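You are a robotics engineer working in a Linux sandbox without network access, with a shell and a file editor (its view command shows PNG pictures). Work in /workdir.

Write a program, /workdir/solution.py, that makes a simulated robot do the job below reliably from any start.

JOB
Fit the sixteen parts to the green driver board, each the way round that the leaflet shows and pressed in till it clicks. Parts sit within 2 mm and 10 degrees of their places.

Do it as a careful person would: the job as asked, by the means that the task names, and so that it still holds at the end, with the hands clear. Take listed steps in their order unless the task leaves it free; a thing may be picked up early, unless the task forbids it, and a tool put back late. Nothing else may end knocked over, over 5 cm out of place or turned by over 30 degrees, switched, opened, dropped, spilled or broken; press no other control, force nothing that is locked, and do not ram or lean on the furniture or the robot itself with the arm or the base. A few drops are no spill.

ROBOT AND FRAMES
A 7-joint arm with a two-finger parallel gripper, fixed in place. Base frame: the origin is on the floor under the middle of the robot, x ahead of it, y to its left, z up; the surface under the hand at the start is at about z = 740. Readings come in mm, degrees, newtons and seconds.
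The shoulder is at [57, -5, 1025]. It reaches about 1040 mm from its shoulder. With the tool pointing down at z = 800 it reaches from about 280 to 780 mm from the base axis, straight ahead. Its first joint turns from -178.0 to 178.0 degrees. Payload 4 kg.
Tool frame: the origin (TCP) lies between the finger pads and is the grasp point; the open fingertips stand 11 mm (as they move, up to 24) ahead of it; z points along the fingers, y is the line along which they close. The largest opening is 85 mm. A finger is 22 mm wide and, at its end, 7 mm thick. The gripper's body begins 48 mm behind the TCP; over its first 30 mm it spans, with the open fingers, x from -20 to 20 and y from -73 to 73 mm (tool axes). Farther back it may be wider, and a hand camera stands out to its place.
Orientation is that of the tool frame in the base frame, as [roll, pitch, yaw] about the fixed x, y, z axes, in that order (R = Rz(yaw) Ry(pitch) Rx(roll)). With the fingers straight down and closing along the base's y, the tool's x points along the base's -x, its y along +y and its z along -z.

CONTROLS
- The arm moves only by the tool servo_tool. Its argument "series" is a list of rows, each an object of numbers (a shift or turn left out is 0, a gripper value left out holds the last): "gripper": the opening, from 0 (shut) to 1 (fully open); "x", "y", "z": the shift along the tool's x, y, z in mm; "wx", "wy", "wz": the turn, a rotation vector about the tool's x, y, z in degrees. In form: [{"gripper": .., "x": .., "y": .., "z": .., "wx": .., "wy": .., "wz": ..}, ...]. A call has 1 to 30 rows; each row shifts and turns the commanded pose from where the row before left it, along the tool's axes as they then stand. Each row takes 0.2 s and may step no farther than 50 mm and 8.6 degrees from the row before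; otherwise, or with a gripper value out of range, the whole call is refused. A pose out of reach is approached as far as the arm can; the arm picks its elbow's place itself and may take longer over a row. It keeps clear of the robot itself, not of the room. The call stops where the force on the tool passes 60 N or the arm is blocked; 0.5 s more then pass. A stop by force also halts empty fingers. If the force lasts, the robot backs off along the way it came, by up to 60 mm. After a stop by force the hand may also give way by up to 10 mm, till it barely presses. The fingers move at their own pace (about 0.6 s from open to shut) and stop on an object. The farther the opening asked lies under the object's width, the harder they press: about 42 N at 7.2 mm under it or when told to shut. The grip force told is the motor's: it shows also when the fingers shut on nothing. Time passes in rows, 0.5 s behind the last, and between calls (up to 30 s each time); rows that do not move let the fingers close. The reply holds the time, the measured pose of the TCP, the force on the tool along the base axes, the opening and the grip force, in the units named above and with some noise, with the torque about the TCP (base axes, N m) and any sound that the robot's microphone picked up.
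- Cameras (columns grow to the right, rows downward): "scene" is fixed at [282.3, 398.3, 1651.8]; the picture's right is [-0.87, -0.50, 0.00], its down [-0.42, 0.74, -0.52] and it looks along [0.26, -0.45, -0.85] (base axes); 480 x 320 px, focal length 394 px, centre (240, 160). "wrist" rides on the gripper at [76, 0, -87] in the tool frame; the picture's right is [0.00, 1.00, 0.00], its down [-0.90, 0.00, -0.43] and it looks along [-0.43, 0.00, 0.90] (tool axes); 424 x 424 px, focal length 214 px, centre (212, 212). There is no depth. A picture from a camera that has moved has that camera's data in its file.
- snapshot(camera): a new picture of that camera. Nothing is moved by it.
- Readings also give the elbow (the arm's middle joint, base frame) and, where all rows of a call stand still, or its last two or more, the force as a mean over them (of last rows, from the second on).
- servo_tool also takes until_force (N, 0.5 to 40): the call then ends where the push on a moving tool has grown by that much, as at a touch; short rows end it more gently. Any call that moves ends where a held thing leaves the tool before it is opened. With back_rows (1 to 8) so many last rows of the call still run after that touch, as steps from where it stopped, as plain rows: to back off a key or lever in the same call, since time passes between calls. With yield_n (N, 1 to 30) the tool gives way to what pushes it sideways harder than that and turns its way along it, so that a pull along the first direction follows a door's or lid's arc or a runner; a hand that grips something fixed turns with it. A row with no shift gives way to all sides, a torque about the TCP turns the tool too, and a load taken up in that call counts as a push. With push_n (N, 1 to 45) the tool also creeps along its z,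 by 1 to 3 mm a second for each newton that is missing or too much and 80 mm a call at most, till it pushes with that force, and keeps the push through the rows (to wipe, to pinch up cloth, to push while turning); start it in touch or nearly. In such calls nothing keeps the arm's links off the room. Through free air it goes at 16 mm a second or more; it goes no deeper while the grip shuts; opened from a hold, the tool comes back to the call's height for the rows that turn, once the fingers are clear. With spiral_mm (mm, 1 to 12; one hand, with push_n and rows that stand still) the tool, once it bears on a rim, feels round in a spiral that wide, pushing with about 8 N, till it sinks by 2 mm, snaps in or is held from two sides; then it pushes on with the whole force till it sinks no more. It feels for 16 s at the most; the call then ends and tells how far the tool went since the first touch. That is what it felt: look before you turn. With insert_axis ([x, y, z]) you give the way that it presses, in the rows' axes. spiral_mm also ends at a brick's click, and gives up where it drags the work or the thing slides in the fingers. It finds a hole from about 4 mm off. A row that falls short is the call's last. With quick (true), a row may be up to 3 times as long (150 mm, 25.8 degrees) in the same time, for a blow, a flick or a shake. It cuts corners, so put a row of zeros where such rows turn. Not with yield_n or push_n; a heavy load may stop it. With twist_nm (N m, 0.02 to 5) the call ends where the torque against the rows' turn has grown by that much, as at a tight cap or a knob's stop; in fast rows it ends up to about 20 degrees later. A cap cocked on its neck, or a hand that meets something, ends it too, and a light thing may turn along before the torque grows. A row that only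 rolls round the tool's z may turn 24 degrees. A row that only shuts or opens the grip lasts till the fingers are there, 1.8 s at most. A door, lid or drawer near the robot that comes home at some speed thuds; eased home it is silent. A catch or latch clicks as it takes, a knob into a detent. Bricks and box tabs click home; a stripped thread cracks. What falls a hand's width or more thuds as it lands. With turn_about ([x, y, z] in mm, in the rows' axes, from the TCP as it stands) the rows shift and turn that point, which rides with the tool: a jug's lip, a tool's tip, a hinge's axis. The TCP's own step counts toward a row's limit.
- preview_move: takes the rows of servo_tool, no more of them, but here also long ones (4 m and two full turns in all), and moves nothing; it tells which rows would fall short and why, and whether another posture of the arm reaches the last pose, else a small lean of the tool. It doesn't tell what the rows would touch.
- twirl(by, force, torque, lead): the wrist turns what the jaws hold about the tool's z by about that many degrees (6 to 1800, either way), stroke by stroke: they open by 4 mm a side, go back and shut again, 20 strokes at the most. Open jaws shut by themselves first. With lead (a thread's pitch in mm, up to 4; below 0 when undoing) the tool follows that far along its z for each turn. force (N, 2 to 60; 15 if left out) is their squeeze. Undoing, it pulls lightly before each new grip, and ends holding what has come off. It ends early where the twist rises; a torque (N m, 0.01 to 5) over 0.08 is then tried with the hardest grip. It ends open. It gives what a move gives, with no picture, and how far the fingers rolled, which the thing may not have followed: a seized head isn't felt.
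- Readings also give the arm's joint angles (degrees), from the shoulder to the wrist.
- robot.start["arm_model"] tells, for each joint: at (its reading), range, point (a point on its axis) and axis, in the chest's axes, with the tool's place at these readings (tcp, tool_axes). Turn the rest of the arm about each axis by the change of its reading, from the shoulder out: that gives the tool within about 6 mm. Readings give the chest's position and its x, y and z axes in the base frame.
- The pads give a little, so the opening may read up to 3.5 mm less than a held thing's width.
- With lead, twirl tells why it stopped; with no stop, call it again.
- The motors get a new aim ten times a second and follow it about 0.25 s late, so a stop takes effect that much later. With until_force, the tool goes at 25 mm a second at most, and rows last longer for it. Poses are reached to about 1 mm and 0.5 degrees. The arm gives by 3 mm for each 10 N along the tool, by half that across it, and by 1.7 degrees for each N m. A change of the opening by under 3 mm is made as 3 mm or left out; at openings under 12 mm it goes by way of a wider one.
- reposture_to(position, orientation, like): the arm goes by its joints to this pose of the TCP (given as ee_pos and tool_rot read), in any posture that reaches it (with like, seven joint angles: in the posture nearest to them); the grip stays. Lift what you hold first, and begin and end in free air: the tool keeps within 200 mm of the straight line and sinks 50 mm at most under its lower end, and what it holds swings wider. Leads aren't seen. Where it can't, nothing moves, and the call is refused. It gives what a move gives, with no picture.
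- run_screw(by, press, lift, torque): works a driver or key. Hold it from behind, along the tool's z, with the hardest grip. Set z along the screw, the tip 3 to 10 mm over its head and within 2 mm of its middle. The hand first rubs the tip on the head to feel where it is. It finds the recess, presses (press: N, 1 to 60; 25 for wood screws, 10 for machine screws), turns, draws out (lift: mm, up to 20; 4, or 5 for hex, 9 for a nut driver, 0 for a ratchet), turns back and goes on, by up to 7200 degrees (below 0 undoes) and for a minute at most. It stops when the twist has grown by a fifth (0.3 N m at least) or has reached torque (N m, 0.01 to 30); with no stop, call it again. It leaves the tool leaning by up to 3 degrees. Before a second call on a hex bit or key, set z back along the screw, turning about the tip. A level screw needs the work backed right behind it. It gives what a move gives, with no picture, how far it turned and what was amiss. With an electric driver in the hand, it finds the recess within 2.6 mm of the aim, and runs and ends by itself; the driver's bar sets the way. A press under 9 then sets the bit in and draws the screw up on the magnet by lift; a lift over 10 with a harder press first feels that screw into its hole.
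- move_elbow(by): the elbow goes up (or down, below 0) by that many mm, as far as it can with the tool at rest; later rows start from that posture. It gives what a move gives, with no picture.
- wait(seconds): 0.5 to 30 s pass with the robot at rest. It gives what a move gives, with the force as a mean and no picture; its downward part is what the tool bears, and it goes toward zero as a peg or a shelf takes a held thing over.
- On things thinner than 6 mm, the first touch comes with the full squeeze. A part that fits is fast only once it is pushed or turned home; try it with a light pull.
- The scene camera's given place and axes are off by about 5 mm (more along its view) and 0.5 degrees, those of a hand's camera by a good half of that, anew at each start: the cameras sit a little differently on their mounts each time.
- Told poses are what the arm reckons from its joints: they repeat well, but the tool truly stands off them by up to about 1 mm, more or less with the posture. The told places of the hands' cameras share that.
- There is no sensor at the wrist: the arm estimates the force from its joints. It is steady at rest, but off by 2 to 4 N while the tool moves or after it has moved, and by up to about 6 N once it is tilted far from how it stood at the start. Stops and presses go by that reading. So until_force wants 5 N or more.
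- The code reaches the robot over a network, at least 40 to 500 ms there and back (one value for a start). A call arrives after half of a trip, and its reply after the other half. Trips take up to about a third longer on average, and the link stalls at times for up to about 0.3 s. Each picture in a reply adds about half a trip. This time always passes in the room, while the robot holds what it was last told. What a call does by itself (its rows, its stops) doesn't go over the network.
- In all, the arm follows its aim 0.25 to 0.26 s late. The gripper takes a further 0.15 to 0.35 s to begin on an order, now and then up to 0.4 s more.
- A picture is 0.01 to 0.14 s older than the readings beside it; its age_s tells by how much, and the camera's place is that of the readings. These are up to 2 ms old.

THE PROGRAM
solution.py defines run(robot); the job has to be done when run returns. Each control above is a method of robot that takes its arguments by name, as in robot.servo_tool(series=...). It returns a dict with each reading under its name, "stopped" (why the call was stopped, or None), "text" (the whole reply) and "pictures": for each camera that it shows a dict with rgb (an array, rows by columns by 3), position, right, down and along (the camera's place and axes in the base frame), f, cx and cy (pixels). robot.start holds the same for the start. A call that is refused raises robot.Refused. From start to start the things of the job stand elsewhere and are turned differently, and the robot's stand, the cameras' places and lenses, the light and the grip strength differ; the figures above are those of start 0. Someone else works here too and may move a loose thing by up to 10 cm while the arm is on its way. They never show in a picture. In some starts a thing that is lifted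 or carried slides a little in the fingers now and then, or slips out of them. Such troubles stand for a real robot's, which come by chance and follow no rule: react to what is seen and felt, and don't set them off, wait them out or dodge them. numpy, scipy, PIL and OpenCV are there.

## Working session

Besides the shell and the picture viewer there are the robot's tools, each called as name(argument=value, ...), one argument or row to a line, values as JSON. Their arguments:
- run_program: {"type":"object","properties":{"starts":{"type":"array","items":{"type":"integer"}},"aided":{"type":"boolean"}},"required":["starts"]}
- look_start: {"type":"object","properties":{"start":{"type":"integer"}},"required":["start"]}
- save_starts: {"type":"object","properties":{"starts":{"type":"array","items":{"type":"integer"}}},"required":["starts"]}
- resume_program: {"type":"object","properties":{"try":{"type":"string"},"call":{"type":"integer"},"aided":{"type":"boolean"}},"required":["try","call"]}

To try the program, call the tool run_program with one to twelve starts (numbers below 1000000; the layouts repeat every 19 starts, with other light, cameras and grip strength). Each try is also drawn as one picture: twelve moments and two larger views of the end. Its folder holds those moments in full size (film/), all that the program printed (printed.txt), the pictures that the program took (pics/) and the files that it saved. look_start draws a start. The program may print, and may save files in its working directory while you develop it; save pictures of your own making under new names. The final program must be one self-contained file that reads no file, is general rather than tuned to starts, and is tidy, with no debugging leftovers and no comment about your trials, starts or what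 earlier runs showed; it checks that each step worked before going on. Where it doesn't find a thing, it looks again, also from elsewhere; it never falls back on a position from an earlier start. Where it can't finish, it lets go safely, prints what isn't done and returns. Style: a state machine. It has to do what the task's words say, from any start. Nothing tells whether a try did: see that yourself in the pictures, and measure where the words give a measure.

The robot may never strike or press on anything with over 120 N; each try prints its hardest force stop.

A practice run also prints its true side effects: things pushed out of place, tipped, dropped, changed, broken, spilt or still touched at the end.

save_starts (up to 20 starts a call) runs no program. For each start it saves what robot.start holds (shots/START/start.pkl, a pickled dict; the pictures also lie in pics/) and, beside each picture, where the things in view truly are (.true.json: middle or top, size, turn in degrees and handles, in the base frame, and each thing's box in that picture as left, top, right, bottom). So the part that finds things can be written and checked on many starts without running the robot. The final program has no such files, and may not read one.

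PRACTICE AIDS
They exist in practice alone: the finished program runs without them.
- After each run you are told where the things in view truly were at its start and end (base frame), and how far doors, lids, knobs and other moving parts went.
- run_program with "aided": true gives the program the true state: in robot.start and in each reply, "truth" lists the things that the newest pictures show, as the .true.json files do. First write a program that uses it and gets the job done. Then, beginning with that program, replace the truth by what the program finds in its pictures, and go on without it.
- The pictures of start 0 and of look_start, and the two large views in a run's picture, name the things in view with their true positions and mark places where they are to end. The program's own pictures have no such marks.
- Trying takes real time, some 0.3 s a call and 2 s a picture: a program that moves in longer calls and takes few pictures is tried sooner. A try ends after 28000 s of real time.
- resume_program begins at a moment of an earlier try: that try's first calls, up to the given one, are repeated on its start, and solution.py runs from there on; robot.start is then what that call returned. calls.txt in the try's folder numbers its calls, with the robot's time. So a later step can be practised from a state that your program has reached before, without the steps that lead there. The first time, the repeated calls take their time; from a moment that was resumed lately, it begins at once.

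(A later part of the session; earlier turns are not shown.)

```bash
cd /workdir && cat src/d_fit.py src/e_board.py src/f_ground.py
```

```text
# --------------------------------------------------------------------------- pictures and pose fitting

CAMERA_IN_TOOL = Pose(np.array([[0, 1, 0], [-0.9026, 0, -0.4305], [-0.4305, 0, 0.9026]]).T, (76, 0, -87))
PALETTE = np.array(list(COLOURS.values()), "f4")


def pad_tip(gap):
    """How far the fingertips stand ahead of the TCP at this opening."""
    return 24.0 - 57.2 + math.sqrt(57.2 ** 2 - (gap / 2 - 5.5) ** 2)


def pad_shape(gap):
    """The two finger pads in the tool frame, as they show in pictures."""
    g, x, z = gap / 2, (-10.95, 9.55), (pad_tip(gap) - 36.4, pad_tip(gap) - 0.4)
    return Shape(pair(lambda s: [Solid("black", x, (s * g, s * (g + 2.25)), z), Solid("grey", x, (s * (g + 2.25), s * (g + 7.8)), z)]))


def link_shape(gap):
    """The links behind the pads and the palm, as far as the wrist camera can see them."""
    g, tip = gap / 2, pad_tip(gap)
    return Shape([Solid("black", 20, 40, (-70, -46)),
                  *pair(lambda s: [Solid("black", 8, (s * (g + 7.6), s * (g + 15)), (tip - 45, tip - 7)),
                                   Solid("black", 20, (s * (g + 2), s * (g + 30)), (tip - 55, tip - 36)),
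                                   Solid("black", 20, (s * g / 2, s * 75), (-70, tip - 46))])])


@functools.lru_cache(64)
def finger_depths(gap, mount, f, size):
    """The depth of the gripper in each pixel of a wrist picture."""
    lens = Lens(CAMERA_IN_TOOL @ mount, f, size)
    return np.minimum(*(shape(gap).draw(lens, Pose(), (0, 0, *size))[1] for shape in (pad_shape, link_shape)))


class Lens:
    """A pinhole camera."""

    def __init__(self, camera, f, size):
        self.camera, self.f, self.size, self.centre = camera, f, size, np.array(size) / 2

    def project(self, points):
        q = (points - self.camera.t) @ self.camera.R
        return q[..., :2] / np.maximum(q[..., 2:], 1e-3) * self.f + self.centre, q[..., 2]

    def rays(self, uv):
        """Directions, of depth 1, through these pixel positions."""
        xy = (np.asarray(uv, float) - self.centre) / self.f
        return xy @ self.camera.R[:, :2].T + self.camera.R[:, 2]

    def on_level(self, uv, z):
        rays = self.rays(uv)
        return self.camera.t + rays * (z - self.camera.t[2]) / rays[..., 2:]


class View(Lens):
    """A wrist picture; mount is the camera's true pose in its told frame."""

    def __init__(self, picture, gap, mount=Pose()):
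        u, _, vt = np.linalg.svd(np.c_[picture["right"], picture["down"], picture["along"]])
        self.told, self.rgb = Pose(u @ vt, picture["position"]), np.asarray(picture["rgb"])
        super().__init__(self.told, picture["f"], self.rgb.shape[1::-1])
        self.centre = np.array([picture["cx"], picture["cy"]])
        self.tool, self.gap = self.told @ CAMERA_IN_TOOL.inv(), gap
        self.remount(mount)

    def remount(self, mount):
        self.mount, self.camera = mount, self.told @ mount
        self.fingers = finger_depths(round(self.gap), mount, self.f, self.size)

    def nearest(self, bodies, window, fingers=True):
        """The depth, in a window, of the nearest of the fingers and these shapes at their poses."""
        depth = self.fingers[window[1]:window[3], window[0]:window[2]] + (0 if fingers else np.inf)
        for shape, pose in bodies:
            if shape.may_cover(self, pose, window):
                depth = np.minimum(depth, shape.draw(self, pose, window)[1])
        return depth


def blur(image, sigma):
    return cv2.GaussianBlur(image, (0, 0), sigma, borderType=cv2.BORDER_REPLICATE).reshape(image.shape)


def grow(mask, pixels):
    disc = cv2.getStructuringElement(cv2.MORPH_ELLIPSE, (2 * pixels + 1,) * 2)
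    return cv2.dilate(mask.astype("u1"), disc) > 0


class Patch:
    """A shape drawn over its part of a picture, with the colours of faces and backdrop fitted to the picture."""

    LENS_BLUR = 0.45

    def __init__(self, view, shape, pose, window, others=(), soft=0.7, fine=2, stiffness=1.0, fingers=True):
        left, top, right, bottom = self.window = window
        self.view, self.shape, self.pose, self.fine = view, shape, pose, fine
        self.sigma = math.hypot(soft, self.LENS_BLUR)
        crop = np.s_[top:bottom, left:right]
        raw = view.rgb[crop].astype("f4")
        self.seen = blur(raw, soft)
        reach = int(round(1 + 1.5 * soft))

        label, depth = shape.draw(view, pose, window, fine)
        self.faces = np.unique(label[label >= 0])
        self.shares = self.spread(label)
        self.cover = self.shares.sum(2)
        depth = depth.reshape(bottom - top, fine, right - left, fine).min((1, 3))
        body = np.isfinite(depth)
        self.depth = np.where(body, depth, cv2.erode(depth, np.ones((2 * reach + 3,) * 2, "u1")))

        other = view.nearest(others, window, fingers)
        hidden = grow(other < np.where(body, depth - 0.5, self.depth + 12), reach - 1)
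        self.used = grow(body, reach) & ~hidden & np.isfinite(self.depth)
        self.shown = float(self.cover[~hidden].sum())
        if self.shown < 12:
            return

        outside = (~grow(body, reach - 1) & ~hidden).astype("f4")[..., None]
        sums = np.dstack([raw * outside, outside])
        sums = blur(sums, 1.3 * soft + 0.3) + 0.01 * blur(sums, 3 * soft + 1) + 1e-5 * sums.mean((0, 1))
        self.backdrop = sums[..., :3] / (sums[..., 3:] + 1e-12)

        shares = self.shares[self.used]
        target = (self.seen - (1 - self.cover[..., None]) * self.backdrop)[self.used]
        nominal = PALETTE[shape.material[self.faces]]
        nominal = nominal * (0.85 + 0.15 * (shape.normals[self.faces] @ pose.R[2]))[:, None].astype("f4")
        guess = shares @ nominal
        nominal *= np.clip((guess * target).sum() / ((guess * guess).sum() + 1e-6), 0.6, 2)
        self.solver = np.linalg.inv(shares.T @ shares + stiffness * np.eye(len(nominal), dtype="f4"))
        self.colours = self.solver @ (shares.T @ target + stiffness * nominal)
        self.error = target - shares @ self.colours
        self.weight = 1 / (1 + (self.error ** 2).sum(1) / 30 ** 2)
        self.misfit = -float(np.log(self.weight).mean())

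    def spread(self, label):
        """The share that each visible face has in each pixel, blurred like the picture."""
        rows, columns = np.nonzero(label >= 0)
        height, width, count = label.shape[0] // self.fine, label.shape[1] // self.fine, max(len(self.faces), 1)
        face = np.minimum(np.searchsorted(self.faces, label[rows, columns]), count - 1)
        index = (rows // self.fine * width + columns // self.fine) * count + face
        shares = np.bincount(index, minlength=height * width * count).astype("f4") / self.fine ** 2
        return blur(shares.reshape(height, width, count), self.sigma)

    def slopes(self):
        """How the drawn pixels change with a twist of the pose: an array of pixels x colours x 6."""
        painted = self.shares @ self.colours
        rows, columns = np.nonzero(self.used)
        gradient = []
        for dx, dy in ((1, 0), (0, 1)):
            of_paint, of_cover = (cv2.Sobel(a, cv2.CV_32F, dx, dy, ksize=1, scale=0.5)[rows, columns] for a in (painted, self.cover))
            gradient.append(of_paint - of_cover[:, None] * self.backdrop[rows, columns])
        view, depth = self.view, self.depth[rows, columns][:, None]
        uv = np.c_[columns + self.window[0], rows + self.window[1]] + 0.5
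        xy = (uv - view.centre) / view.f
        arm = view.camera.t + view.rays(uv) * depth - self.pose.t
        slopes = 0
        for axis in (0, 1):
            shift = (view.camera.R[:, axis] - xy[:, axis:axis + 1] * view.camera.R[:, 2]) * view.f / depth
            slopes = slopes - gradient[axis][:, :, None] * np.hstack([shift, np.cross(arm, shift)])[:, None, :]
        return slopes

    def equations(self):
        """Normal equations of the twist, scaled so that their inverse is roughly a covariance."""
        slopes, shares = self.slopes().reshape(-1, 18), self.shares[self.used]
        slopes = slopes - shares @ (self.solver @ (shares.T @ slopes))
        weighted = (slopes * (self.weight / 30 ** 2)[:, None]).reshape(-1, 6)
        return weighted.T @ slopes.reshape(-1, 6), weighted.T @ self.error.ravel()


def patch_of(view, shape, pose, others=(), soft=0.7, **options):
    window = shape.window(view, pose, int(4 + 3 * soft))
    if window is None:
        return None
    patch = Patch(view, shape, pose, window, others, soft, **options)
    return patch if patch.shown >= 12 else None


def lever(origin, point):
    """Turns a twist about origin into the same twist about point."""
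    matrix = np.eye(6)
    matrix[:3, 3:] = -skew(point - origin)
    return matrix


# --------------------------------------------------------------------------- finding the board

TABLE, TRAY, FOAM, BOARD_TOP = 740.0, 749.0, 755.0, 773.0
BOARD_MISFIT = 0.5
CELL = 4.0
FIELD = np.stack(np.meshgrid(np.arange(240, 1040, CELL), np.arange(-680, 800, CELL), indexing="ij"), -1)


def tones(rgb):
    """Log brightness and the two log colour ratios (red and blue against green)."""
    logs = np.log(np.asarray(rgb, "f4") + 14)
    return np.stack([logs.mean(-1), logs[..., 0] - logs[..., 1], logs[..., 2] - logs[..., 1]], -1)


def sample(image, uv):
    return cv2.remap(image, (uv - 0.5).astype("f4"), None, cv2.INTER_LINEAR)


def from_above(views, z, test):
    """For each cell of the field at height z, the share of the views in which its colour passes the test."""
    votes = weights = 1e-3
    for view in views:
        uv, depth = view.project(np.dstack([FIELD, np.full(FIELD.shape[:2], z)]))
        clear = (~grow(np.isfinite(view.fingers), 6)).astype("f4")
        weight = sample(clear, uv) * (depth > 50) * (200 / np.maximum(depth, 50)) ** 2
        votes = votes + weight * sample(test(tones(blur(view.rgb, 1))).astype("f4"), uv)
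        weights = weights + weight
    return (votes / (weights + 0.02)).astype("f4")


def best_match(image, boxes, yaws, reach):
    """Where a pattern of weighted rectangles (weight, x, y, half x, half y) fits the field best: place, yaw, score."""
    steps = np.arange(-(reach // CELL), reach // CELL + 1) * CELL
    grid = np.stack(np.meshgrid(steps, steps, indexing="ij"), -1)
    best = (None, None, -math.inf)
    for yaw in yaws:
        local, pattern = grid @ turn(yaw * Z)[:2, :2], 0
        for weight, *box in boxes:
            pattern = pattern + weight * np.clip((box[2:] - np.abs(local - box[:2])) / CELL + 0.5, 0, 1).prod(-1)
        scores = cv2.filter2D(image, -1, pattern.astype("f4"), borderType=cv2.BORDER_CONSTANT) / np.maximum(pattern, 0).sum()
        cell = np.unravel_index(scores.argmax(), scores.shape)
        if scores[cell] > best[2]:
            best = (FIELD[cell], yaw, scores[cell])
    return best


def is_green(tone):
    return (tone[..., 1] < -0.15) & (tone[..., 2] < -0.1)


def spot_board(views):
    """The rough pose of the board, from its green with the sockets as holes in it; None if it is not in the views."""
    green = from_above(views, BOARD_TOP - 5, is_green)
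    boxes = [(2, 0, 0, 108, 70), (-1, 0, 0, 122, 84)]
    boxes += [(-3, *s.mouth.t[:2], *s.shape.hi[:2]) for s in SOCKETS if s.kind != "plug"]
    _, yaw, _ = best_match(green, boxes, range(0, 360, 6), 150)
    place, yaw, score = best_match(green, boxes, yaw + np.arange(-4, 5), 150)
    return Pose(turn(yaw * Z), (*place, BOARD_TOP)) if score > 0.3 else None


def sockets_in_view(view, board):
    """The sockets whose middles the view shows, the nearest first."""
    uv, depth = view.project(board @ np.array([s.mouth.t for s in SOCKETS]))
    inside = ((uv > 0) & (uv < view.size)).all(1) & (depth < 300)
    return [SOCKETS[i] for i in np.argsort(depth) if inside[i] and view.fingers[int(uv[i, 1]), int(uv[i, 0])] > depth[i]]


def outline_equations(view, board, socket, fitted, others, reach=14):
    """Normal equations of a socket's twist from where its outline matches a hole in the green, within reach pixels."""
    pose = board @ socket.mouth
    bodies = [(socket.shape, pose)] + ([(SHAPES[socket.kind], board @ fitted[socket])] if socket in fitted else [])
    window = socket.shape.window(view, pose, 2 * reach)
    if window is None or socket.kind == "plug":
        return None
    crop = np.s_[window[1]:window[3], window[0]:window[2]]
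    body = np.any([shape.draw(view, at, window)[0] >= 0 for shape, at in bodies], 0)
    clear = ~grow(np.isfinite(view.nearest(others, window)), 3)
    if (body & clear).sum() < 0.6 * body.sum() or not body.any():
        return None
    holes = np.where(is_green(tones(blur(view.rgb[crop], 0.8))), -1, 1) * clear
    pattern = 2.0 * body - grow(body, 4)
    scores = cv2.matchTemplate(np.pad(holes, reach).astype("f4"), pattern.astype("f4"), cv2.TM_CCORR)
    scores = blur(scores, 1.2)
    offset = np.array(np.unravel_index(scores.argmax(), scores.shape))[::-1] - reach
    uv, depth = view.project(pose.t)
    xy = (uv - view.centre) / view.f
    slopes = np.hstack([(view.camera.R[:, :2] - np.outer(view.camera.R[:, 2], xy)).T * view.f / depth, np.zeros((2, 3))])
    return slopes, offset


def fit_board(views, board, softs, fitted={}, others=(), calibrate=False, limit=10):
    """Refines the board's pose and, if asked, the camera's mount. Gives the pose, the mount and the mean misfit.

    Each entry of softs is one step: a blur for a fit of the sockets' faces, or None for a match of their outlines.
    fitted maps a socket to the pose of its part on the board, and others are the shapes and poses of things in the way.
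    """
    mount, misfits = views[0].mount, [1.0]
    for soft in softs:
        prior = np.diag([0.05] * 3 + [300.0] * 3 + ([0.05] * 3 + [1e4] * 3) * calibrate)
        bodies = [(SHAPES[s.kind], board @ pose) for s, pose in fitted.items()] + list(others)
        matrix, vector, misfits, rows, offsets = prior.copy(), np.zeros(len(prior)), [1.0], [], []
        for view in views:
            sockets = sorted(sockets_in_view(view, board), key=lambda s: s in fitted)
            for socket in sockets[:limit] if soft else sockets:
                pose = board @ socket.mouth
                chain = lever(board.t, pose.t)
                if calibrate:
                    chain = np.hstack([chain, -lever(view.camera.t, pose.t) @ np.kron(np.eye(2), view.told.R)])
                if soft is None:
                    if match := outline_equations(view, board, socket, fitted, others):
                        rows.append(match[0] @ chain)
                        offsets.append(match[1])
                elif patch := patch_of(view, socket.shape, pose, bodies, soft, stiffness=2 + 4 * soft ** 2):
                    a, b = patch.equations()
                    matrix += chain.T @ a @ chain
                    vector += chain.T @ b
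                    misfits.append(patch.misfit)
            if calibrate and soft and view in views[:5]:
                pads = patch_of(view, pad_shape(view.gap), view.tool, [(link_shape(view.gap), view.tool)], soft, stiffness=2 + 4 * soft ** 2, fingers=False)
                chain = np.hstack([np.zeros((6, 6)), -lever(view.camera.t, view.tool.t) @ np.kron(np.eye(2), view.told.R)])
                a, b = pads.equations()
                matrix += chain.T @ a @ chain
                vector += chain.T @ b
        step = np.linalg.solve(matrix, vector)
        for scale in (8, 4, 2, 1.5, 1.5) if rows else ():
            weights = 1 / (1 + ((offsets - np.array(rows) @ step) ** 2).sum(1) / scale ** 2)
            step = np.linalg.solve(prior + np.einsum("n,nij,nik->jk", weights, rows, rows), np.einsum("n,nij,ni->j", weights, rows, offsets))
        board = board.nudged(step[:6])
        if calibrate:
            mount = mount.nudged(step[6:])
            for view in views:
                view.remount(mount)
    return board, mount, float(np.median(misfits))


# --------------------------------------------------------------------------- the ground that the parts lie on
#
# The tray's and the leaflet's frames lie on the table, with x away from the robot.

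PADS = [((-111, 112.5), (160, 324.5)), ((-74.5, 112.5), (-320, -160))]
HOLDERS = [((80, 92), (-299, -281)), ((14.5, 26.5), (-292, -268)), ((-45.5, -33.5), (-292, -268))]
TRAY_SHAPE = Shape([Solid("white", 150, 350, (0, TRAY - TABLE)), *[Solid("red", x, y, (0, FOAM - TABLE)) for x, y in PADS],
                    *[Solid("red", x, y, (0, FOAM + 7 - TABLE)) for x, y in HOLDERS]])
LABEL_SHAPE = Shape([Solid("white", (-144, -124), (239, 339), (0, TRAY - TABLE))])
LEAFLET_SHAPE = Shape([Solid("white", (0, 20), 216, (0, 300))])
LEAFLET_LEAN = 29
TABLE_TOP = ((-350, 330), (-620, 600))


def is_pink(tone):
    return (tone[..., 1] > 0.08) & (tone[..., 2] > -0.14)


def is_pale(tone):
    return (tone[..., 0] > 4.85) & (tone[..., 2] > -0.2)


def is_cloth(tone):
    return (tone[..., 1] - tone[..., 2] < -0.36) & (tone[..., 2] > 0)


def find_tray(views):
    """The tray's pose, from its two pink pads; None if they are not in the views."""
    boxes = [(weight, np.mean(x), np.mean(y), np.ptp(x) / 2 + rim, np.ptp(y) / 2 + rim) for x, y in PADS for weight, rim in ((2, 0), (-1, 16))]
    place, yaw, score = best_match(from_above(views, FOAM, is_pink), boxes, range(-12, 13, 2), 360)
    if score < 0.4:
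        return None
    steps = np.linspace(0.05, 0.95, 14)[:, None]
    rims = [np.array([[x[i], y[j], FOAM - TABLE] for i, j in ((0, 0), (1, 0), (1, 1), (0, 1), (0, 0))]) for x, y in PADS]
    points = np.array([a + steps * (b - a) for rim in rims for a, b in zip(rim, rim[1:])])
    outward = np.array([np.cross(unit(side[1] - side[0]), Z) for side in points])[:, None]
    reds = [tones(blur(view.rgb, 0.7))[..., :2].sum(2) for view in views]

    def frame(p):
        return Pose(turn(p[2] / 5 * Z), (*p[:2], TABLE))

    def dullness(p, reach):
        total = 0
        for view, red in zip(views, reds):
            inner, outer = (view.project(frame(p) @ (points + side * reach * outward))[0] for side in (-1, 1))
            shown = np.minimum(*(sample(np.isinf(view.fingers).astype("f4"), uv) for uv in (inner, outer))) > 0.99
            total -= np.clip(sample(red, inner) - sample(red, outer), 0, 0.3)[shown].sum()
        return total

    best = np.array([*place, 5 * yaw])
    for reach in (5, 1.5):
        best = optimize.minimize(dullness, best, (reach,), "Nelder-Mead", options={
            "initial_simplex": best + reach * np.vstack([np.zeros(3), np.eye(3)]), "xatol": 0.15, "fatol": 1}).x
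    return frame(best)


def find_leaflet(views, tray):
    """The pose of the leaflet that leans behind the tray; None if it is not in the views."""
    pale = from_above(views, TABLE, is_pale)
    pale[(FIELD - tray.t[:2]) @ tray.R[:2, 0] < TRAY_SHAPE.hi[0] + 10] = 0
    place, yaw, score = best_match(pale, [(2, 10, 0, 10, 210), (-1, 2, 0, 18, 240)], range(-16, 17), 260)
    return Pose(turn(yaw * Z) @ turn(LEAFLET_LEAN * Y), (*place, TABLE)) if score > 0.4 else None


class Relief:
    """The height of everything on the table, on a grid of 1 mm."""

    ORIGIN, SIZE = FIELD[0, 0].astype(int), tuple(int(n * CELL) for n in FIELD.shape[:2])

    def __init__(self, heights):
        self.heights = heights

    def with_bodies(self, bodies):
        heights = self.heights.copy()
        for shape, pose in bodies:
            points, middle, distance = pose @ shape.tips, pose @ shape.middle, 100 * shape.radius
            lo = np.maximum(points.min(0)[:2].astype(int) - 1 - self.ORIGIN, 0)
            hi = np.minimum(points.max(0)[:2].astype(int) + 2 - self.ORIGIN, self.SIZE)
            if (hi > lo).all():
                lens = Lens(Pose(np.c_[Y, X, -Z], middle + distance * Z), distance, self.SIZE)
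                lens.centre = (middle[:2] - self.ORIGIN + 0.5)[::-1]
                area = heights[lo[0]:hi[0], lo[1]:hi[1]]
                np.maximum(area, middle[2] + distance - shape.draw(lens, pose, (*lo[::-1], *hi[::-1]))[1], out=area)
        return Relief(heights)

    def widened(self, margin):
        return Relief(cv2.dilate(self.heights, cv2.getStructuringElement(cv2.MORPH_ELLIPSE, (2 * margin + 1,) * 2)))

    def under(self, points):
        cell = np.clip(np.rint(points[..., :2]).astype(int) - self.ORIGIN, 0, np.subtract(self.SIZE, 1))
        return self.heights[cell[..., 0], cell[..., 1]]

    def clearance(self, points):
        """How far the lowest of these points (along the last axis but one) is above the relief."""
        return (points[..., 2] - self.under(points)).min(-1)


class Ground:
    """What stands fixed on the table: the tray, the leaflet and the cloth."""

    def __init__(self, views, tray, leaflet):
        self.tray, self.leaflet = tray, leaflet
        local = (FIELD - tray.t[:2]) @ tray.R[:2, :2]
        cloth = (from_above(views, TABLE + 8, is_cloth) > 0.4) & (np.abs(local) > TRAY_SHAPE.hi[:2] + 12).any(2)
        cloth = cv2.morphologyEx(cloth.astype("u1"), cv2.MORPH_OPEN, np.ones((7, 7), "u1"))
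        for outline in cv2.findContours(grow(cloth, 3).astype("u1"), cv2.RETR_EXTERNAL, cv2.CHAIN_APPROX_SIMPLE)[0]:
            cv2.fillConvexPoly(cloth, cv2.convexHull(outline), 1)
        cloth = cloth > 0
        behind = (FIELD - leaflet.t[:2]) @ np.c_[unit(leaflet.R[:2, 0]), leaflet.R[:2, 1]]
        on_table = np.all([(lo < local[..., i]) & (local[..., i] < hi) for i, (lo, hi) in enumerate(TABLE_TOP)], 0)
        self.open = on_table & ~cloth & ~((behind[..., 0] > 0) & (np.abs(behind[..., 1]) < LEAFLET_SHAPE.hi[1]))
        heights = np.where(local[..., 1] > TABLE_TOP[1][1], 2000, np.where(cloth, TABLE + 25, TABLE)).astype("f4")
        relief = Relief(np.kron(heights, np.ones((int(CELL),) * 2, "f4")))
        self.relief = relief.with_bodies([(TRAY_SHAPE, tray), (LEAFLET_SHAPE, leaflet)])

    def is_open(self, points):
        """Whether a part could lie at these places."""
        cell = np.rint((points[..., :2] - FIELD[0, 0]) / CELL).astype(int)
        inside = ((cell >= 0) & (cell < FIELD.shape[:2])).all(-1)
        return inside & self.open[cell[..., 0] * inside, cell[..., 1] * inside]
```

```bash
cd /workdir && cat src/g_parts.py
```

```text
# --------------------------------------------------------------------------- finding the parts

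TONE_LOW, TONE_STEP, TONE_BINS = np.float32([2.6, -1.4, -1.8]), np.float32([0.1, 0.05, 0.05]), (32, 64, 64)
RANDOM = np.random.default_rng(0)


def tone_bins(rgb):
    cell = np.clip(((tones(rgb) - TONE_LOW) / TONE_STEP).astype("i4"), 0, np.subtract(TONE_BINS, 1))
    return (cell[..., 0] * TONE_BINS[1] + cell[..., 1]) * TONE_BINS[2] + cell[..., 2]


def tone_counts(bins, sigma):
    counts = np.bincount(bins.ravel(), minlength=math.prod(TONE_BINS)).astype("f4")
    return ndimage.gaussian_filter(counts.reshape(TONE_BINS), sigma, truncate=3).ravel()


@functools.cache
def tone_spread(colour, count=60000):
    """How often a colour shows in each tone: under shade, glare, colour cast and blur with its neighbours."""
    rng = np.random.default_rng(0)
    lit = colour * np.exp(rng.normal(-0.03, 0.3, (count, 1)) + rng.normal(0, 0.045, (count, 3)))
    glare = np.where(rng.random((count, 1)) < 0.1, rng.uniform(0, 220, (count, 1)), rng.exponential(10, (count, 1)))
    rgb = (lit ** 2.2 + glare ** 2.2) ** (1 / 2.2)
    share = rng.uniform(0, 0.4, (count, 1)) * (rng.random((count, 1)) < 0.25)
    rgb += share * (rng.uniform(20, 200, (count, 1)) * np.exp(rng.normal(0, 0.15, (count, 3))) - rgb)
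    return tone_counts(tone_bins(np.clip(rgb + rng.normal(0, 2, (count, 3)), 0, 255)), (0.8, 1.2, 1.2)) / count


def plain_areas(view, pixels):
    """The pixels of smooth areas that are larger than any part."""
    tone = blur(tones(view.rgb), 1)
    slope = sum(cv2.Sobel(tone, cv2.CV_32F, dx, dy, ksize=1, scale=0.5) ** 2 for dx, dy in ((1, 0), (0, 1))).sum(2)
    smooth = slope < max(0.03 ** 2, 5 * np.median(slope))
    _, labels = cv2.connectedComponents(cv2.erode(smooth.astype("u1"), np.ones((3, 3), "u1")), connectivity=4)
    depth = (view.camera.t[2] - TRAY) / np.maximum(-view.rays(pixels)[..., 2], 0.3)
    areas = np.bincount(labels.ravel(), ((depth / view.f) ** 2).ravel())
    return grow((labels > 0) & (areas > 1800)[labels], 1)


MAT, WOOD, CLOTH = (98, 98, 98), (200, 160, 108), (45, 120, 175)
REGION_COLOURS = [[MAT, WOOD], [MAT, WOOD, CLOTH], [(160, 176, 188)], [(230, 168, 172)], [(95, 96, 100), COLOURS["black"]], [(60, 116, 74)],
                  [(200, 190, 160), (120, 114, 98), (70, 68, 62)]]


class Evidence:
    """For each pixel of a view and each material, the log odds that it shows that material rather than what should be there.

    The ground falls into regions: open table, the rest of the room, tray, foam, the board's base, its green top and the label.
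    """

    def __init__(self, view, ground, board, bodies):
        self.view, whole = view, (0, 0, *view.size)
        bins = tone_bins(view.rgb)
        pixels = np.dstack(np.meshgrid(*(np.arange(n) + 0.5 for n in view.size)))
        region = np.where(ground.is_open(view.on_level(pixels, TABLE + 5)) & (view.rays(pixels)[..., 2] < 0), 0, 1)
        for shape, pose, numbers in ((TRAY_SHAPE, ground.tray, (2, 3)), (LABEL_SHAPE, ground.tray, (6, 6)), (BOARD_SHAPE, board, (4, 5))):
            label = shape.draw(view, pose, whole)[0]
            region = np.where(label < 0, region, np.where(label < FACES, *numbers))
        known, nearest = np.full(bins.shape, -1), np.full(bins.shape, np.inf, "f4")
        for shape, pose in bodies:
            if window := shape.window(view, pose, 1):
                crop = np.s_[window[1]:window[3], window[0]:window[2]]
                label, depth = shape.draw(view, pose, window)
                known[crop] = np.where(depth < nearest[crop], shape.material[label], known[crop])
                nearest[crop] = np.minimum(nearest[crop], depth)
        self.blind = grow(np.isfinite(view.fingers), 2)
        plain = plain_areas(view, pixels) & ~self.blind
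        expected = 0
        for number, colours in enumerate(REGION_COLOURS):
            chosen = bins[(region == number) & ~self.blind & (known < 0) & (plain | (number in (1, 4, 5)))]
            spread = np.mean([tone_spread(colour) for colour in colours], 0)
            if len(chosen) > 200:
                spread = 0.1 * spread + 0.9 * (tone_counts(chosen, (1.2, 0.8, 0.8)) + 1500 * spread) / (len(chosen) + 1500)
            expected = expected + blur((region == number).astype("f4"), 2) * spread[bins]
        likely = np.array([tone_spread(colour)[bins] for colour in COLOURS.values()])
        for number in np.unique(known[known >= 0]):
            expected = np.maximum(expected, 1.5 * likely[number] * grow(known == number, 1))
        anything = likely.mean(0) + 1e-9
        self.odds = np.log((0.87 * likely + 0.03 * anything + 0.1 * expected) / (0.9 * expected + 0.1 * anything))
        self.odds = np.minimum(self.odds, np.where(plain, np.float32(0), np.float32(2.3)))
        self.odds[:, self.blind] = 0
        self.odds[:, [0, -1]] = self.odds[:, :, [0, -1]] = 0
        self.softened = {}

    def soft(self, sigma):
        if sigma not in self.softened:
            self.softened[sigma] = np.array([blur(odds, sigma) for odds in self.odds])
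        return self.softened[sigma]


def sphere(count):
    z, bearing = 1 - (2 * np.arange(count) + 1) / count, np.arange(count) * math.pi * (3 - math.sqrt(5))
    return np.c_[np.sqrt(1 - z * z) * np.cos(bearing), np.sqrt(1 - z * z) * np.sin(bearing), z]


SIGHT_LINES = sphere(200)


@functools.cache
def skin(kind, count=360):
    """For each line of sight: points on the part's visible surface, their materials and the area that they cover."""
    shape, points, materials, areas = SHAPES[kind], [], [], []
    for line in SIGHT_LINES:
        lens = Lens(Pose(swing(Z, -line), shape.middle + 300 * line), 300 * 28 / shape.radius, (56, 56))
        label, depth = shape.draw(lens, Pose(), (0, 0, 56, 56))
        rows, columns = np.nonzero(label >= 0)
        chosen = (np.arange(count) * 0.618034 % 1 * len(rows)).astype(int)
        areas.append(len(rows) * (shape.radius / 28) ** 2)
        rows, columns = rows[chosen], columns[chosen]
        points.append(lens.camera.t + lens.rays(np.c_[columns, rows] + 0.5) * depth[rows, columns, None] - shape.middle)
        materials.append(shape.material[label[rows, columns]])
    return np.array(points, "f4").transpose(0, 2, 1), np.array(materials, "i4"), np.array(areas)


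def support(kind, evidences, axes, middles, sigma, count):
    """The log odds, times mm^2 and as a mean over the views, for the part with these axes and middles."""
    points, materials, areas = skin(kind)
    total = 0
    for evidence in evidences:
        view = evidence.view
        line = (np.einsum("nij,ni->nj", axes, view.camera.t - middles) @ SIGHT_LINES.T).argmax(1)
        q = (view.camera.R.T @ axes).astype("f4") @ points[line, :, :count] + ((middles - view.camera.t) @ view.camera.R).astype("f4")[..., None]
        scale = np.float32(view.f) / np.maximum(q[:, 2], 1)
        u, v = (np.clip((q[:, i] * scale + np.float32(view.centre[i])).astype("i4"), 0, view.size[i] - 1) for i in (0, 1))
        odds = evidence.soft(sigma).ravel()[(materials[line, :count] * view.size[1] + v) * view.size[0] + u]
        total = total + odds.mean(1) * areas[line]
    return total / len(evidences)


@functools.cache
def rests(kind):
    """The directions, in the part's frame, that can point down while it rests on a level ground."""
    shape, downs = SHAPES[kind], []
    for plane in sorted(shape.hull.equations, key=lambda e: -(e[:3] @ shape.middle + e[3])):
        foot = shape.middle - (plane[:3] @ shape.middle + plane[3]) * plane[:3]
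        if (shape.hull.equations @ np.append(foot, 1)).max() < 0.6 and all(angle_between(plane[:3], d) > 30 for d in downs):
            downs.append(plane[:3])
    return np.array(downs)


CUBE_TURNS = Rotation.create_group("O").as_matrix()


def strain(kind, axes, middles, relief):
    """The share of their support that poses lose by floating, sinking in or not resting on a face."""
    if relief is None:
        return np.zeros(len(axes))
    shape = SHAPES[kind]
    tips = (shape.tips - shape.middle) @ axes.transpose(0, 2, 1) + middles[:, None]
    floor = relief.under(tips)
    level = np.ptp(floor, axis=1) < 1
    gap = np.abs((tips[..., 2] - floor).min(1))
    lean = np.degrees(np.arccos(np.minimum(-axes[:, 2] @ rests(kind).T, 1).max(1)))
    if kind == "capacitor":
        lean = np.minimum(lean, np.degrees(np.arcsin(np.minimum(np.abs(axes[:, 2, 2]), 1))))
    return np.where(level, 0.02, 0.008) * np.clip(gap - 0.7, 0, 5) + np.where(level, 0.008, 0.001) * np.clip(lean - 1, 0, 15)


def climb(kind, evidences, relief, axes, middles, stages):
    """Random hill climbing on many poses at once. Gives the distinct ones, the best first, with their scores."""
    for parents, shift, angle, sigma, count in stages:
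        axes, middles = axes[:parents], middles[:parents]
        for _ in range(2):
            children = 5 + 150 // len(axes)
            noise = RANDOM.normal(size=(len(axes), children, 6)) * (np.arange(children) > 0)[:, None]
            noise[:, ::2, 2:5] *= 0.2
            tried_axes = Rotation.from_rotvec(noise[..., 3:].reshape(-1, 3) * angle, degrees=True).as_matrix() @ np.repeat(axes, children, 0)
            tried_middles = (middles[:, None] + noise[..., :3] * shift).reshape(-1, 3)
            scores = support(kind, evidences, tried_axes, tried_middles, sigma, count)
            scores -= np.abs(scores) * strain(kind, tried_axes, tried_middles, relief)
            best = scores.reshape(-1, children).argmax(1) + children * np.arange(len(axes))
            best = best[np.argsort(-scores[best])]
            axes, middles, scores = tried_axes[best], tried_middles[best], scores[best]
        likeness = np.max([np.einsum("aij,bij->ab", axes, axes @ twin) for twin in twins(kind)], 0)
        alike = np.triu(likeness > 1 + 2 * math.cos(math.radians(14)), 1).any(0)
        axes, middles, scores = axes[~alike], middles[~alike], scores[~alike]
    return axes, middles, scores


def settled(kind, axes, middles, relief):
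    """The middles at which parts with these axes touch the relief."""
    tips = (SHAPES[kind].tips - SHAPES[kind].middle) @ axes.transpose(0, 2, 1) + middles[:, None]
    return middles - np.clip(relief.clearance(tips), -30, 30)[:, None] * Z


def search(kind, evidences, place, relief):
    """Likely axes and middles of this kind of part near a place, the best first, with their scores."""
    axes = np.array([turn(yaw * Z) @ swing(down, -Z) for down in rests(kind) for yaw in range(0, 360, 24)])
    middles = settled(kind, axes, np.tile(place, (len(axes), 1)), relief)
    return climb(kind, evidences, relief, axes, middles, ((200, 4, 6, 2.5, 40), (50, 3, 9, 2.5, 55), (24, 2, 8, 1.2, 89), (12, 1.2, 5, 1.2, 89)))


def locate(kind, evidences, axes, middles, relief, others):
    """Tries the best poses of a search every way round and fits them to the views. Gives sightings, the best first."""
    shape, views = SHAPES[kind], [evidence.view for evidence in evidences]
    turns = [turn(roll * Z) @ flip for roll in range(0, 360, 30) for flip in (np.eye(3), turn(180 * X))] if kind == "capacitor" else CUBE_TURNS
    turned, places = (axes[:2, None] @ turns).reshape(-1, 3, 3), np.repeat(middles[:2], len(turns), 0)
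    axes, middles = np.vstack([axes, turned]), np.vstack([middles, (places + settled(kind, turned, places, relief)) / 2])
    axes, middles, scores = climb(kind, evidences, relief, axes, middles, ((99, 1.2, 4, 1.2, 89), (28, 0.8, 4, 0.6, 144), (20, 0.4, 2, 0.6, 144)))
    poses = [Pose(R, t - R @ shape.middle) for R, t, score in zip(axes, middles, scores) if score >= scores[0] - 0.2 * abs(scores[0])]
    for count, softs in ((12, (1.6, 1.1, 0.8)), (3, (1.4, 1.0, 0.8, 0.7, 0.7))):
        sightings = [Sighting(kind, *refine(kind, views, pose, others, softs), evidences, relief) for pose in poses[:count]]
        sightings.sort(key=lambda s: -s.rating)
        poses = [s.pose for i, s in enumerate(sightings) if not any(s.matches(other) for other in sightings[:i])]
    return sightings


class Sighting:
    """A part as the pictures show it: its pose, how well that is known and how well it fits."""

    def __init__(self, kind, pose, information, misfit, evidences, relief):
        self.kind, self.pose, self.information, self.misfit = kind, pose, information, misfit
        self.shape, self.middle, self.views = SHAPES[kind], pose @ SHAPES[kind].middle, [e.view for e in evidences]
        self.support = float(support(kind, evidences, pose.R[None], self.middle[None], 0.6, 360)[0])
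        self.rating = self.support * (1 - strain(kind, pose.R[None], self.middle[None], relief)[0] / 2) * (0.2 / (misfit + 0.03)) ** 0.25

    def stands_out(self):
        """The share of the part's pixels whose colours are rare in its surroundings."""
        shares = [0.0]
        for view in self.views:
            if window := self.shape.window(view, self.pose, 9):
                crop = np.s_[window[1]:window[3], window[0]:window[2]]
                body, clear = self.shape.draw(view, self.pose, window)[0] >= 0, np.isinf(view.fingers[crop])
                tone = tones(blur(view.rgb[crop], 0.7)) / np.float32([0.14, 0.07, 0.07])
                inner, outer = (tone[mask & clear][::3] for mask in (body, grow(body, 8) & ~grow(body, 3)))
                if min(len(inner), len(outer)) > 10:
                    shares.append(((spatial.distance.cdist(inner, outer) < 1).mean(1) < 0.04).mean())
        return sum(shares) / max(len(shares) - 1, 1)

    def is_real(self):
        return self.support > 0.1 * skin(self.kind)[2].mean() and self.stands_out() > 0.42

    def overlaps(self, other):
        return any((a.shape.hull.equations @ np.append(a.pose.inv() @ b.middle, 1)).max() < 2 for a, b in ((self, other), (other, self)))

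    def matches(self, other, angle=14):
        return min(self.pose.angle_to(other.pose @ Pose(twin)) for twin in twins(self.kind)) < angle


def refine(kind, views, pose, others=(), softs=(1.6, 1.2, 0.9, 0.7, 0.7), prior=None):
    """Fits the part's faces to the views. Gives the pose, its information matrix and the misfit.

    prior is a pose and its information matrix, for twists about that pose's origin.
    """
    for soft in softs:
        matrix, vector, misfits = np.diag([0.3] * 3 + [60.0] * 3), np.zeros(6), []
        if prior:
            matrix = matrix + prior[1]
            vector += prior[1] @ np.r_[prior[0].t - pose.t, np.radians(turn_of(prior[0].R @ pose.R.T))]
        for view in views:
            if patch := patch_of(view, SHAPES[kind], pose, others, soft, stiffness=1 + 3 * soft ** 2):
                a, b = patch.equations()
                matrix, vector = matrix + a, vector + b
                misfits.append(patch.misfit)
        pose = pose.nudged(np.linalg.solve(matrix, vector))
    return pose, matrix, float(np.mean(misfits or [9]))


def information(frame, origin, shifts, angles):
    """The information matrix, for twists about origin, of these deviations along and about the axes of frame."""
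    chain = np.kron(np.eye(2), frame.R.T) @ lever(origin, frame.t)
    return chain.T @ np.diag(1 / np.r_[shifts, np.radians(angles)] ** 2) @ chain


def lead(sightings):
    """By what share the best sighting beats the next one that lies another way round."""
    best = sightings[0]
    return 1 - max([s.rating for s in sightings if not s.matches(best, 25)] + [0]) / max(best.rating, 1)


def in_hand(kind, evidence, hold, others):
    """The sighting of a part between the pads that is expected at hold, and whether it sits elsewhere."""
    shape, tool = SHAPES[kind], evidence.view.tool
    pads, expected = Pose(t=(0, 0, pad_tip(evidence.view.gap) - 4)), tool @ hold

    def fitted(pose, shifts, angle):
        prior = information(tool @ pads, pose.t, (shifts, 0.3, shifts), (1.5, angle, 1.5))
        if kind == "capacitor":
            free = prior @ lever(pose @ shape.middle, pose.t) @ np.r_[0, 0, 0, pose.R[:, 2]]
            prior = prior - 0.97 * np.outer(free, free) / (free @ lever(pose @ shape.middle, pose.t) @ np.r_[0, 0, 0, pose.R[:, 2]])
        return Sighting(kind, *refine(kind, [evidence.view], pose, others, (1.6, 1.2, 0.9, 0.7, 0.7, 0.7), (pose, prior)), [evidence], None)

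    usual, options = fitted(expected, 0.7, 3), []
    flips = [turn(roll * Z) for roll in range(0, 360, 30)] if kind == "capacitor" else [np.eye(3), turn(180 * Z)][:3 - len(twins(kind))]
    for flip in flips:
        noise = RANDOM.normal(size=(1600 // len(flips), 3)) * RANDOM.uniform(0.2, 1, (1600 // len(flips), 1))
        spins = Rotation.from_rotvec(np.outer(noise[:, 1] * 25, Y), degrees=True).as_matrix()
        axes = tool.R @ spins @ hold.R @ flip
        middles = tool @ (spins @ (hold @ shape.middle - pads.t) + pads.t + noise * (3.5, 0, 3.5))
        scores = support(kind, [evidence], axes, middles, 1.2, 144)
        options.append((scores.max(), Pose(axes[scores.argmax()], middles[scores.argmax()] - axes[scores.argmax()] @ shape.middle)))
    other = max((fitted(pose, 2, 8) for _, pose in sorted(options, key=lambda o: -o[0])[:3]), key=lambda s: s.rating)
    far = other.pose.angle_to(expected) > 8 or np.linalg.norm(other.middle - expected @ shape.middle) > 2.5
    return (other, True) if far and other.rating > usual.rating + abs(usual.rating) * (0.06 if other.matches(usual, 60) else 0.15) else (usual, False)


@functools.cache
def main_materials(kind):
    shares = np.bincount(skin(kind)[1].ravel()) / skin(kind)[1].size
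    return np.nonzero(shares > 0.1)[0]


def showing(evidences, place, count):
    """The nearest views that show this place."""
    found = []
    for evidence in evidences:
        uv, depth = evidence.view.project(place)
        if depth > 40 and ((uv > 8) & (uv + 8 < evidence.view.size)).all() and not evidence.blind[int(uv[1]), int(uv[0])]:
            found.append((np.linalg.norm(place - evidence.view.camera.t), evidence))
    return [evidence for _, evidence in sorted(found, key=lambda f: f[0])[:count]]


def spot_parts(evidences, wanted, ground, relief, is_new):
    """Rough sightings of the wanted kinds of part (a count for each) that are not yet explained in the views."""
    field = np.dstack([FIELD, relief.under(FIELD) + 6])
    projections = [evidence.view.project(field) for evidence in evidences]
    weights = [sample((~e.blind).astype("f4"), uv) * (depth > 40) * (200 / np.maximum(depth, 150)) ** 3 for e, (uv, depth) in zip(evidences, projections)]
    options = []
    for kind, count in wanted.items():
        odds = sum(weight * sample(blur(e.odds[main_materials(kind)].max(0), 2.5), uv) for e, (uv, _), weight in zip(evidences, projections, weights))
        odds = np.where(ground.open & (sum(weights) > 0.05), odds / (sum(weights) + 0.05), -9).astype("f4")
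        peaks = np.argwhere((odds == cv2.dilate(odds, np.ones((7, 7), "u1"))) & (odds > -0.7))
        for cell in sorted(map(tuple, peaks), key=lambda cell: -odds[cell])[:count + 5]:
            if near := showing(evidences, field[cell], 3):
                axes, middles, _ = search(kind, near, field[cell], relief)
                options.append(Sighting(kind, Pose(axes[0], middles[0] - axes[0] @ SHAPES[kind].middle), None, 0.17, near, relief))
    found = []
    for option in sorted(options, key=lambda s: -s.support):
        room = sum(s.kind == option.kind for s in found) < wanted[option.kind]
        if room and is_new(option) and not any(map(option.overlaps, found)) and option.is_real():
            found.append(option)
    return found
```

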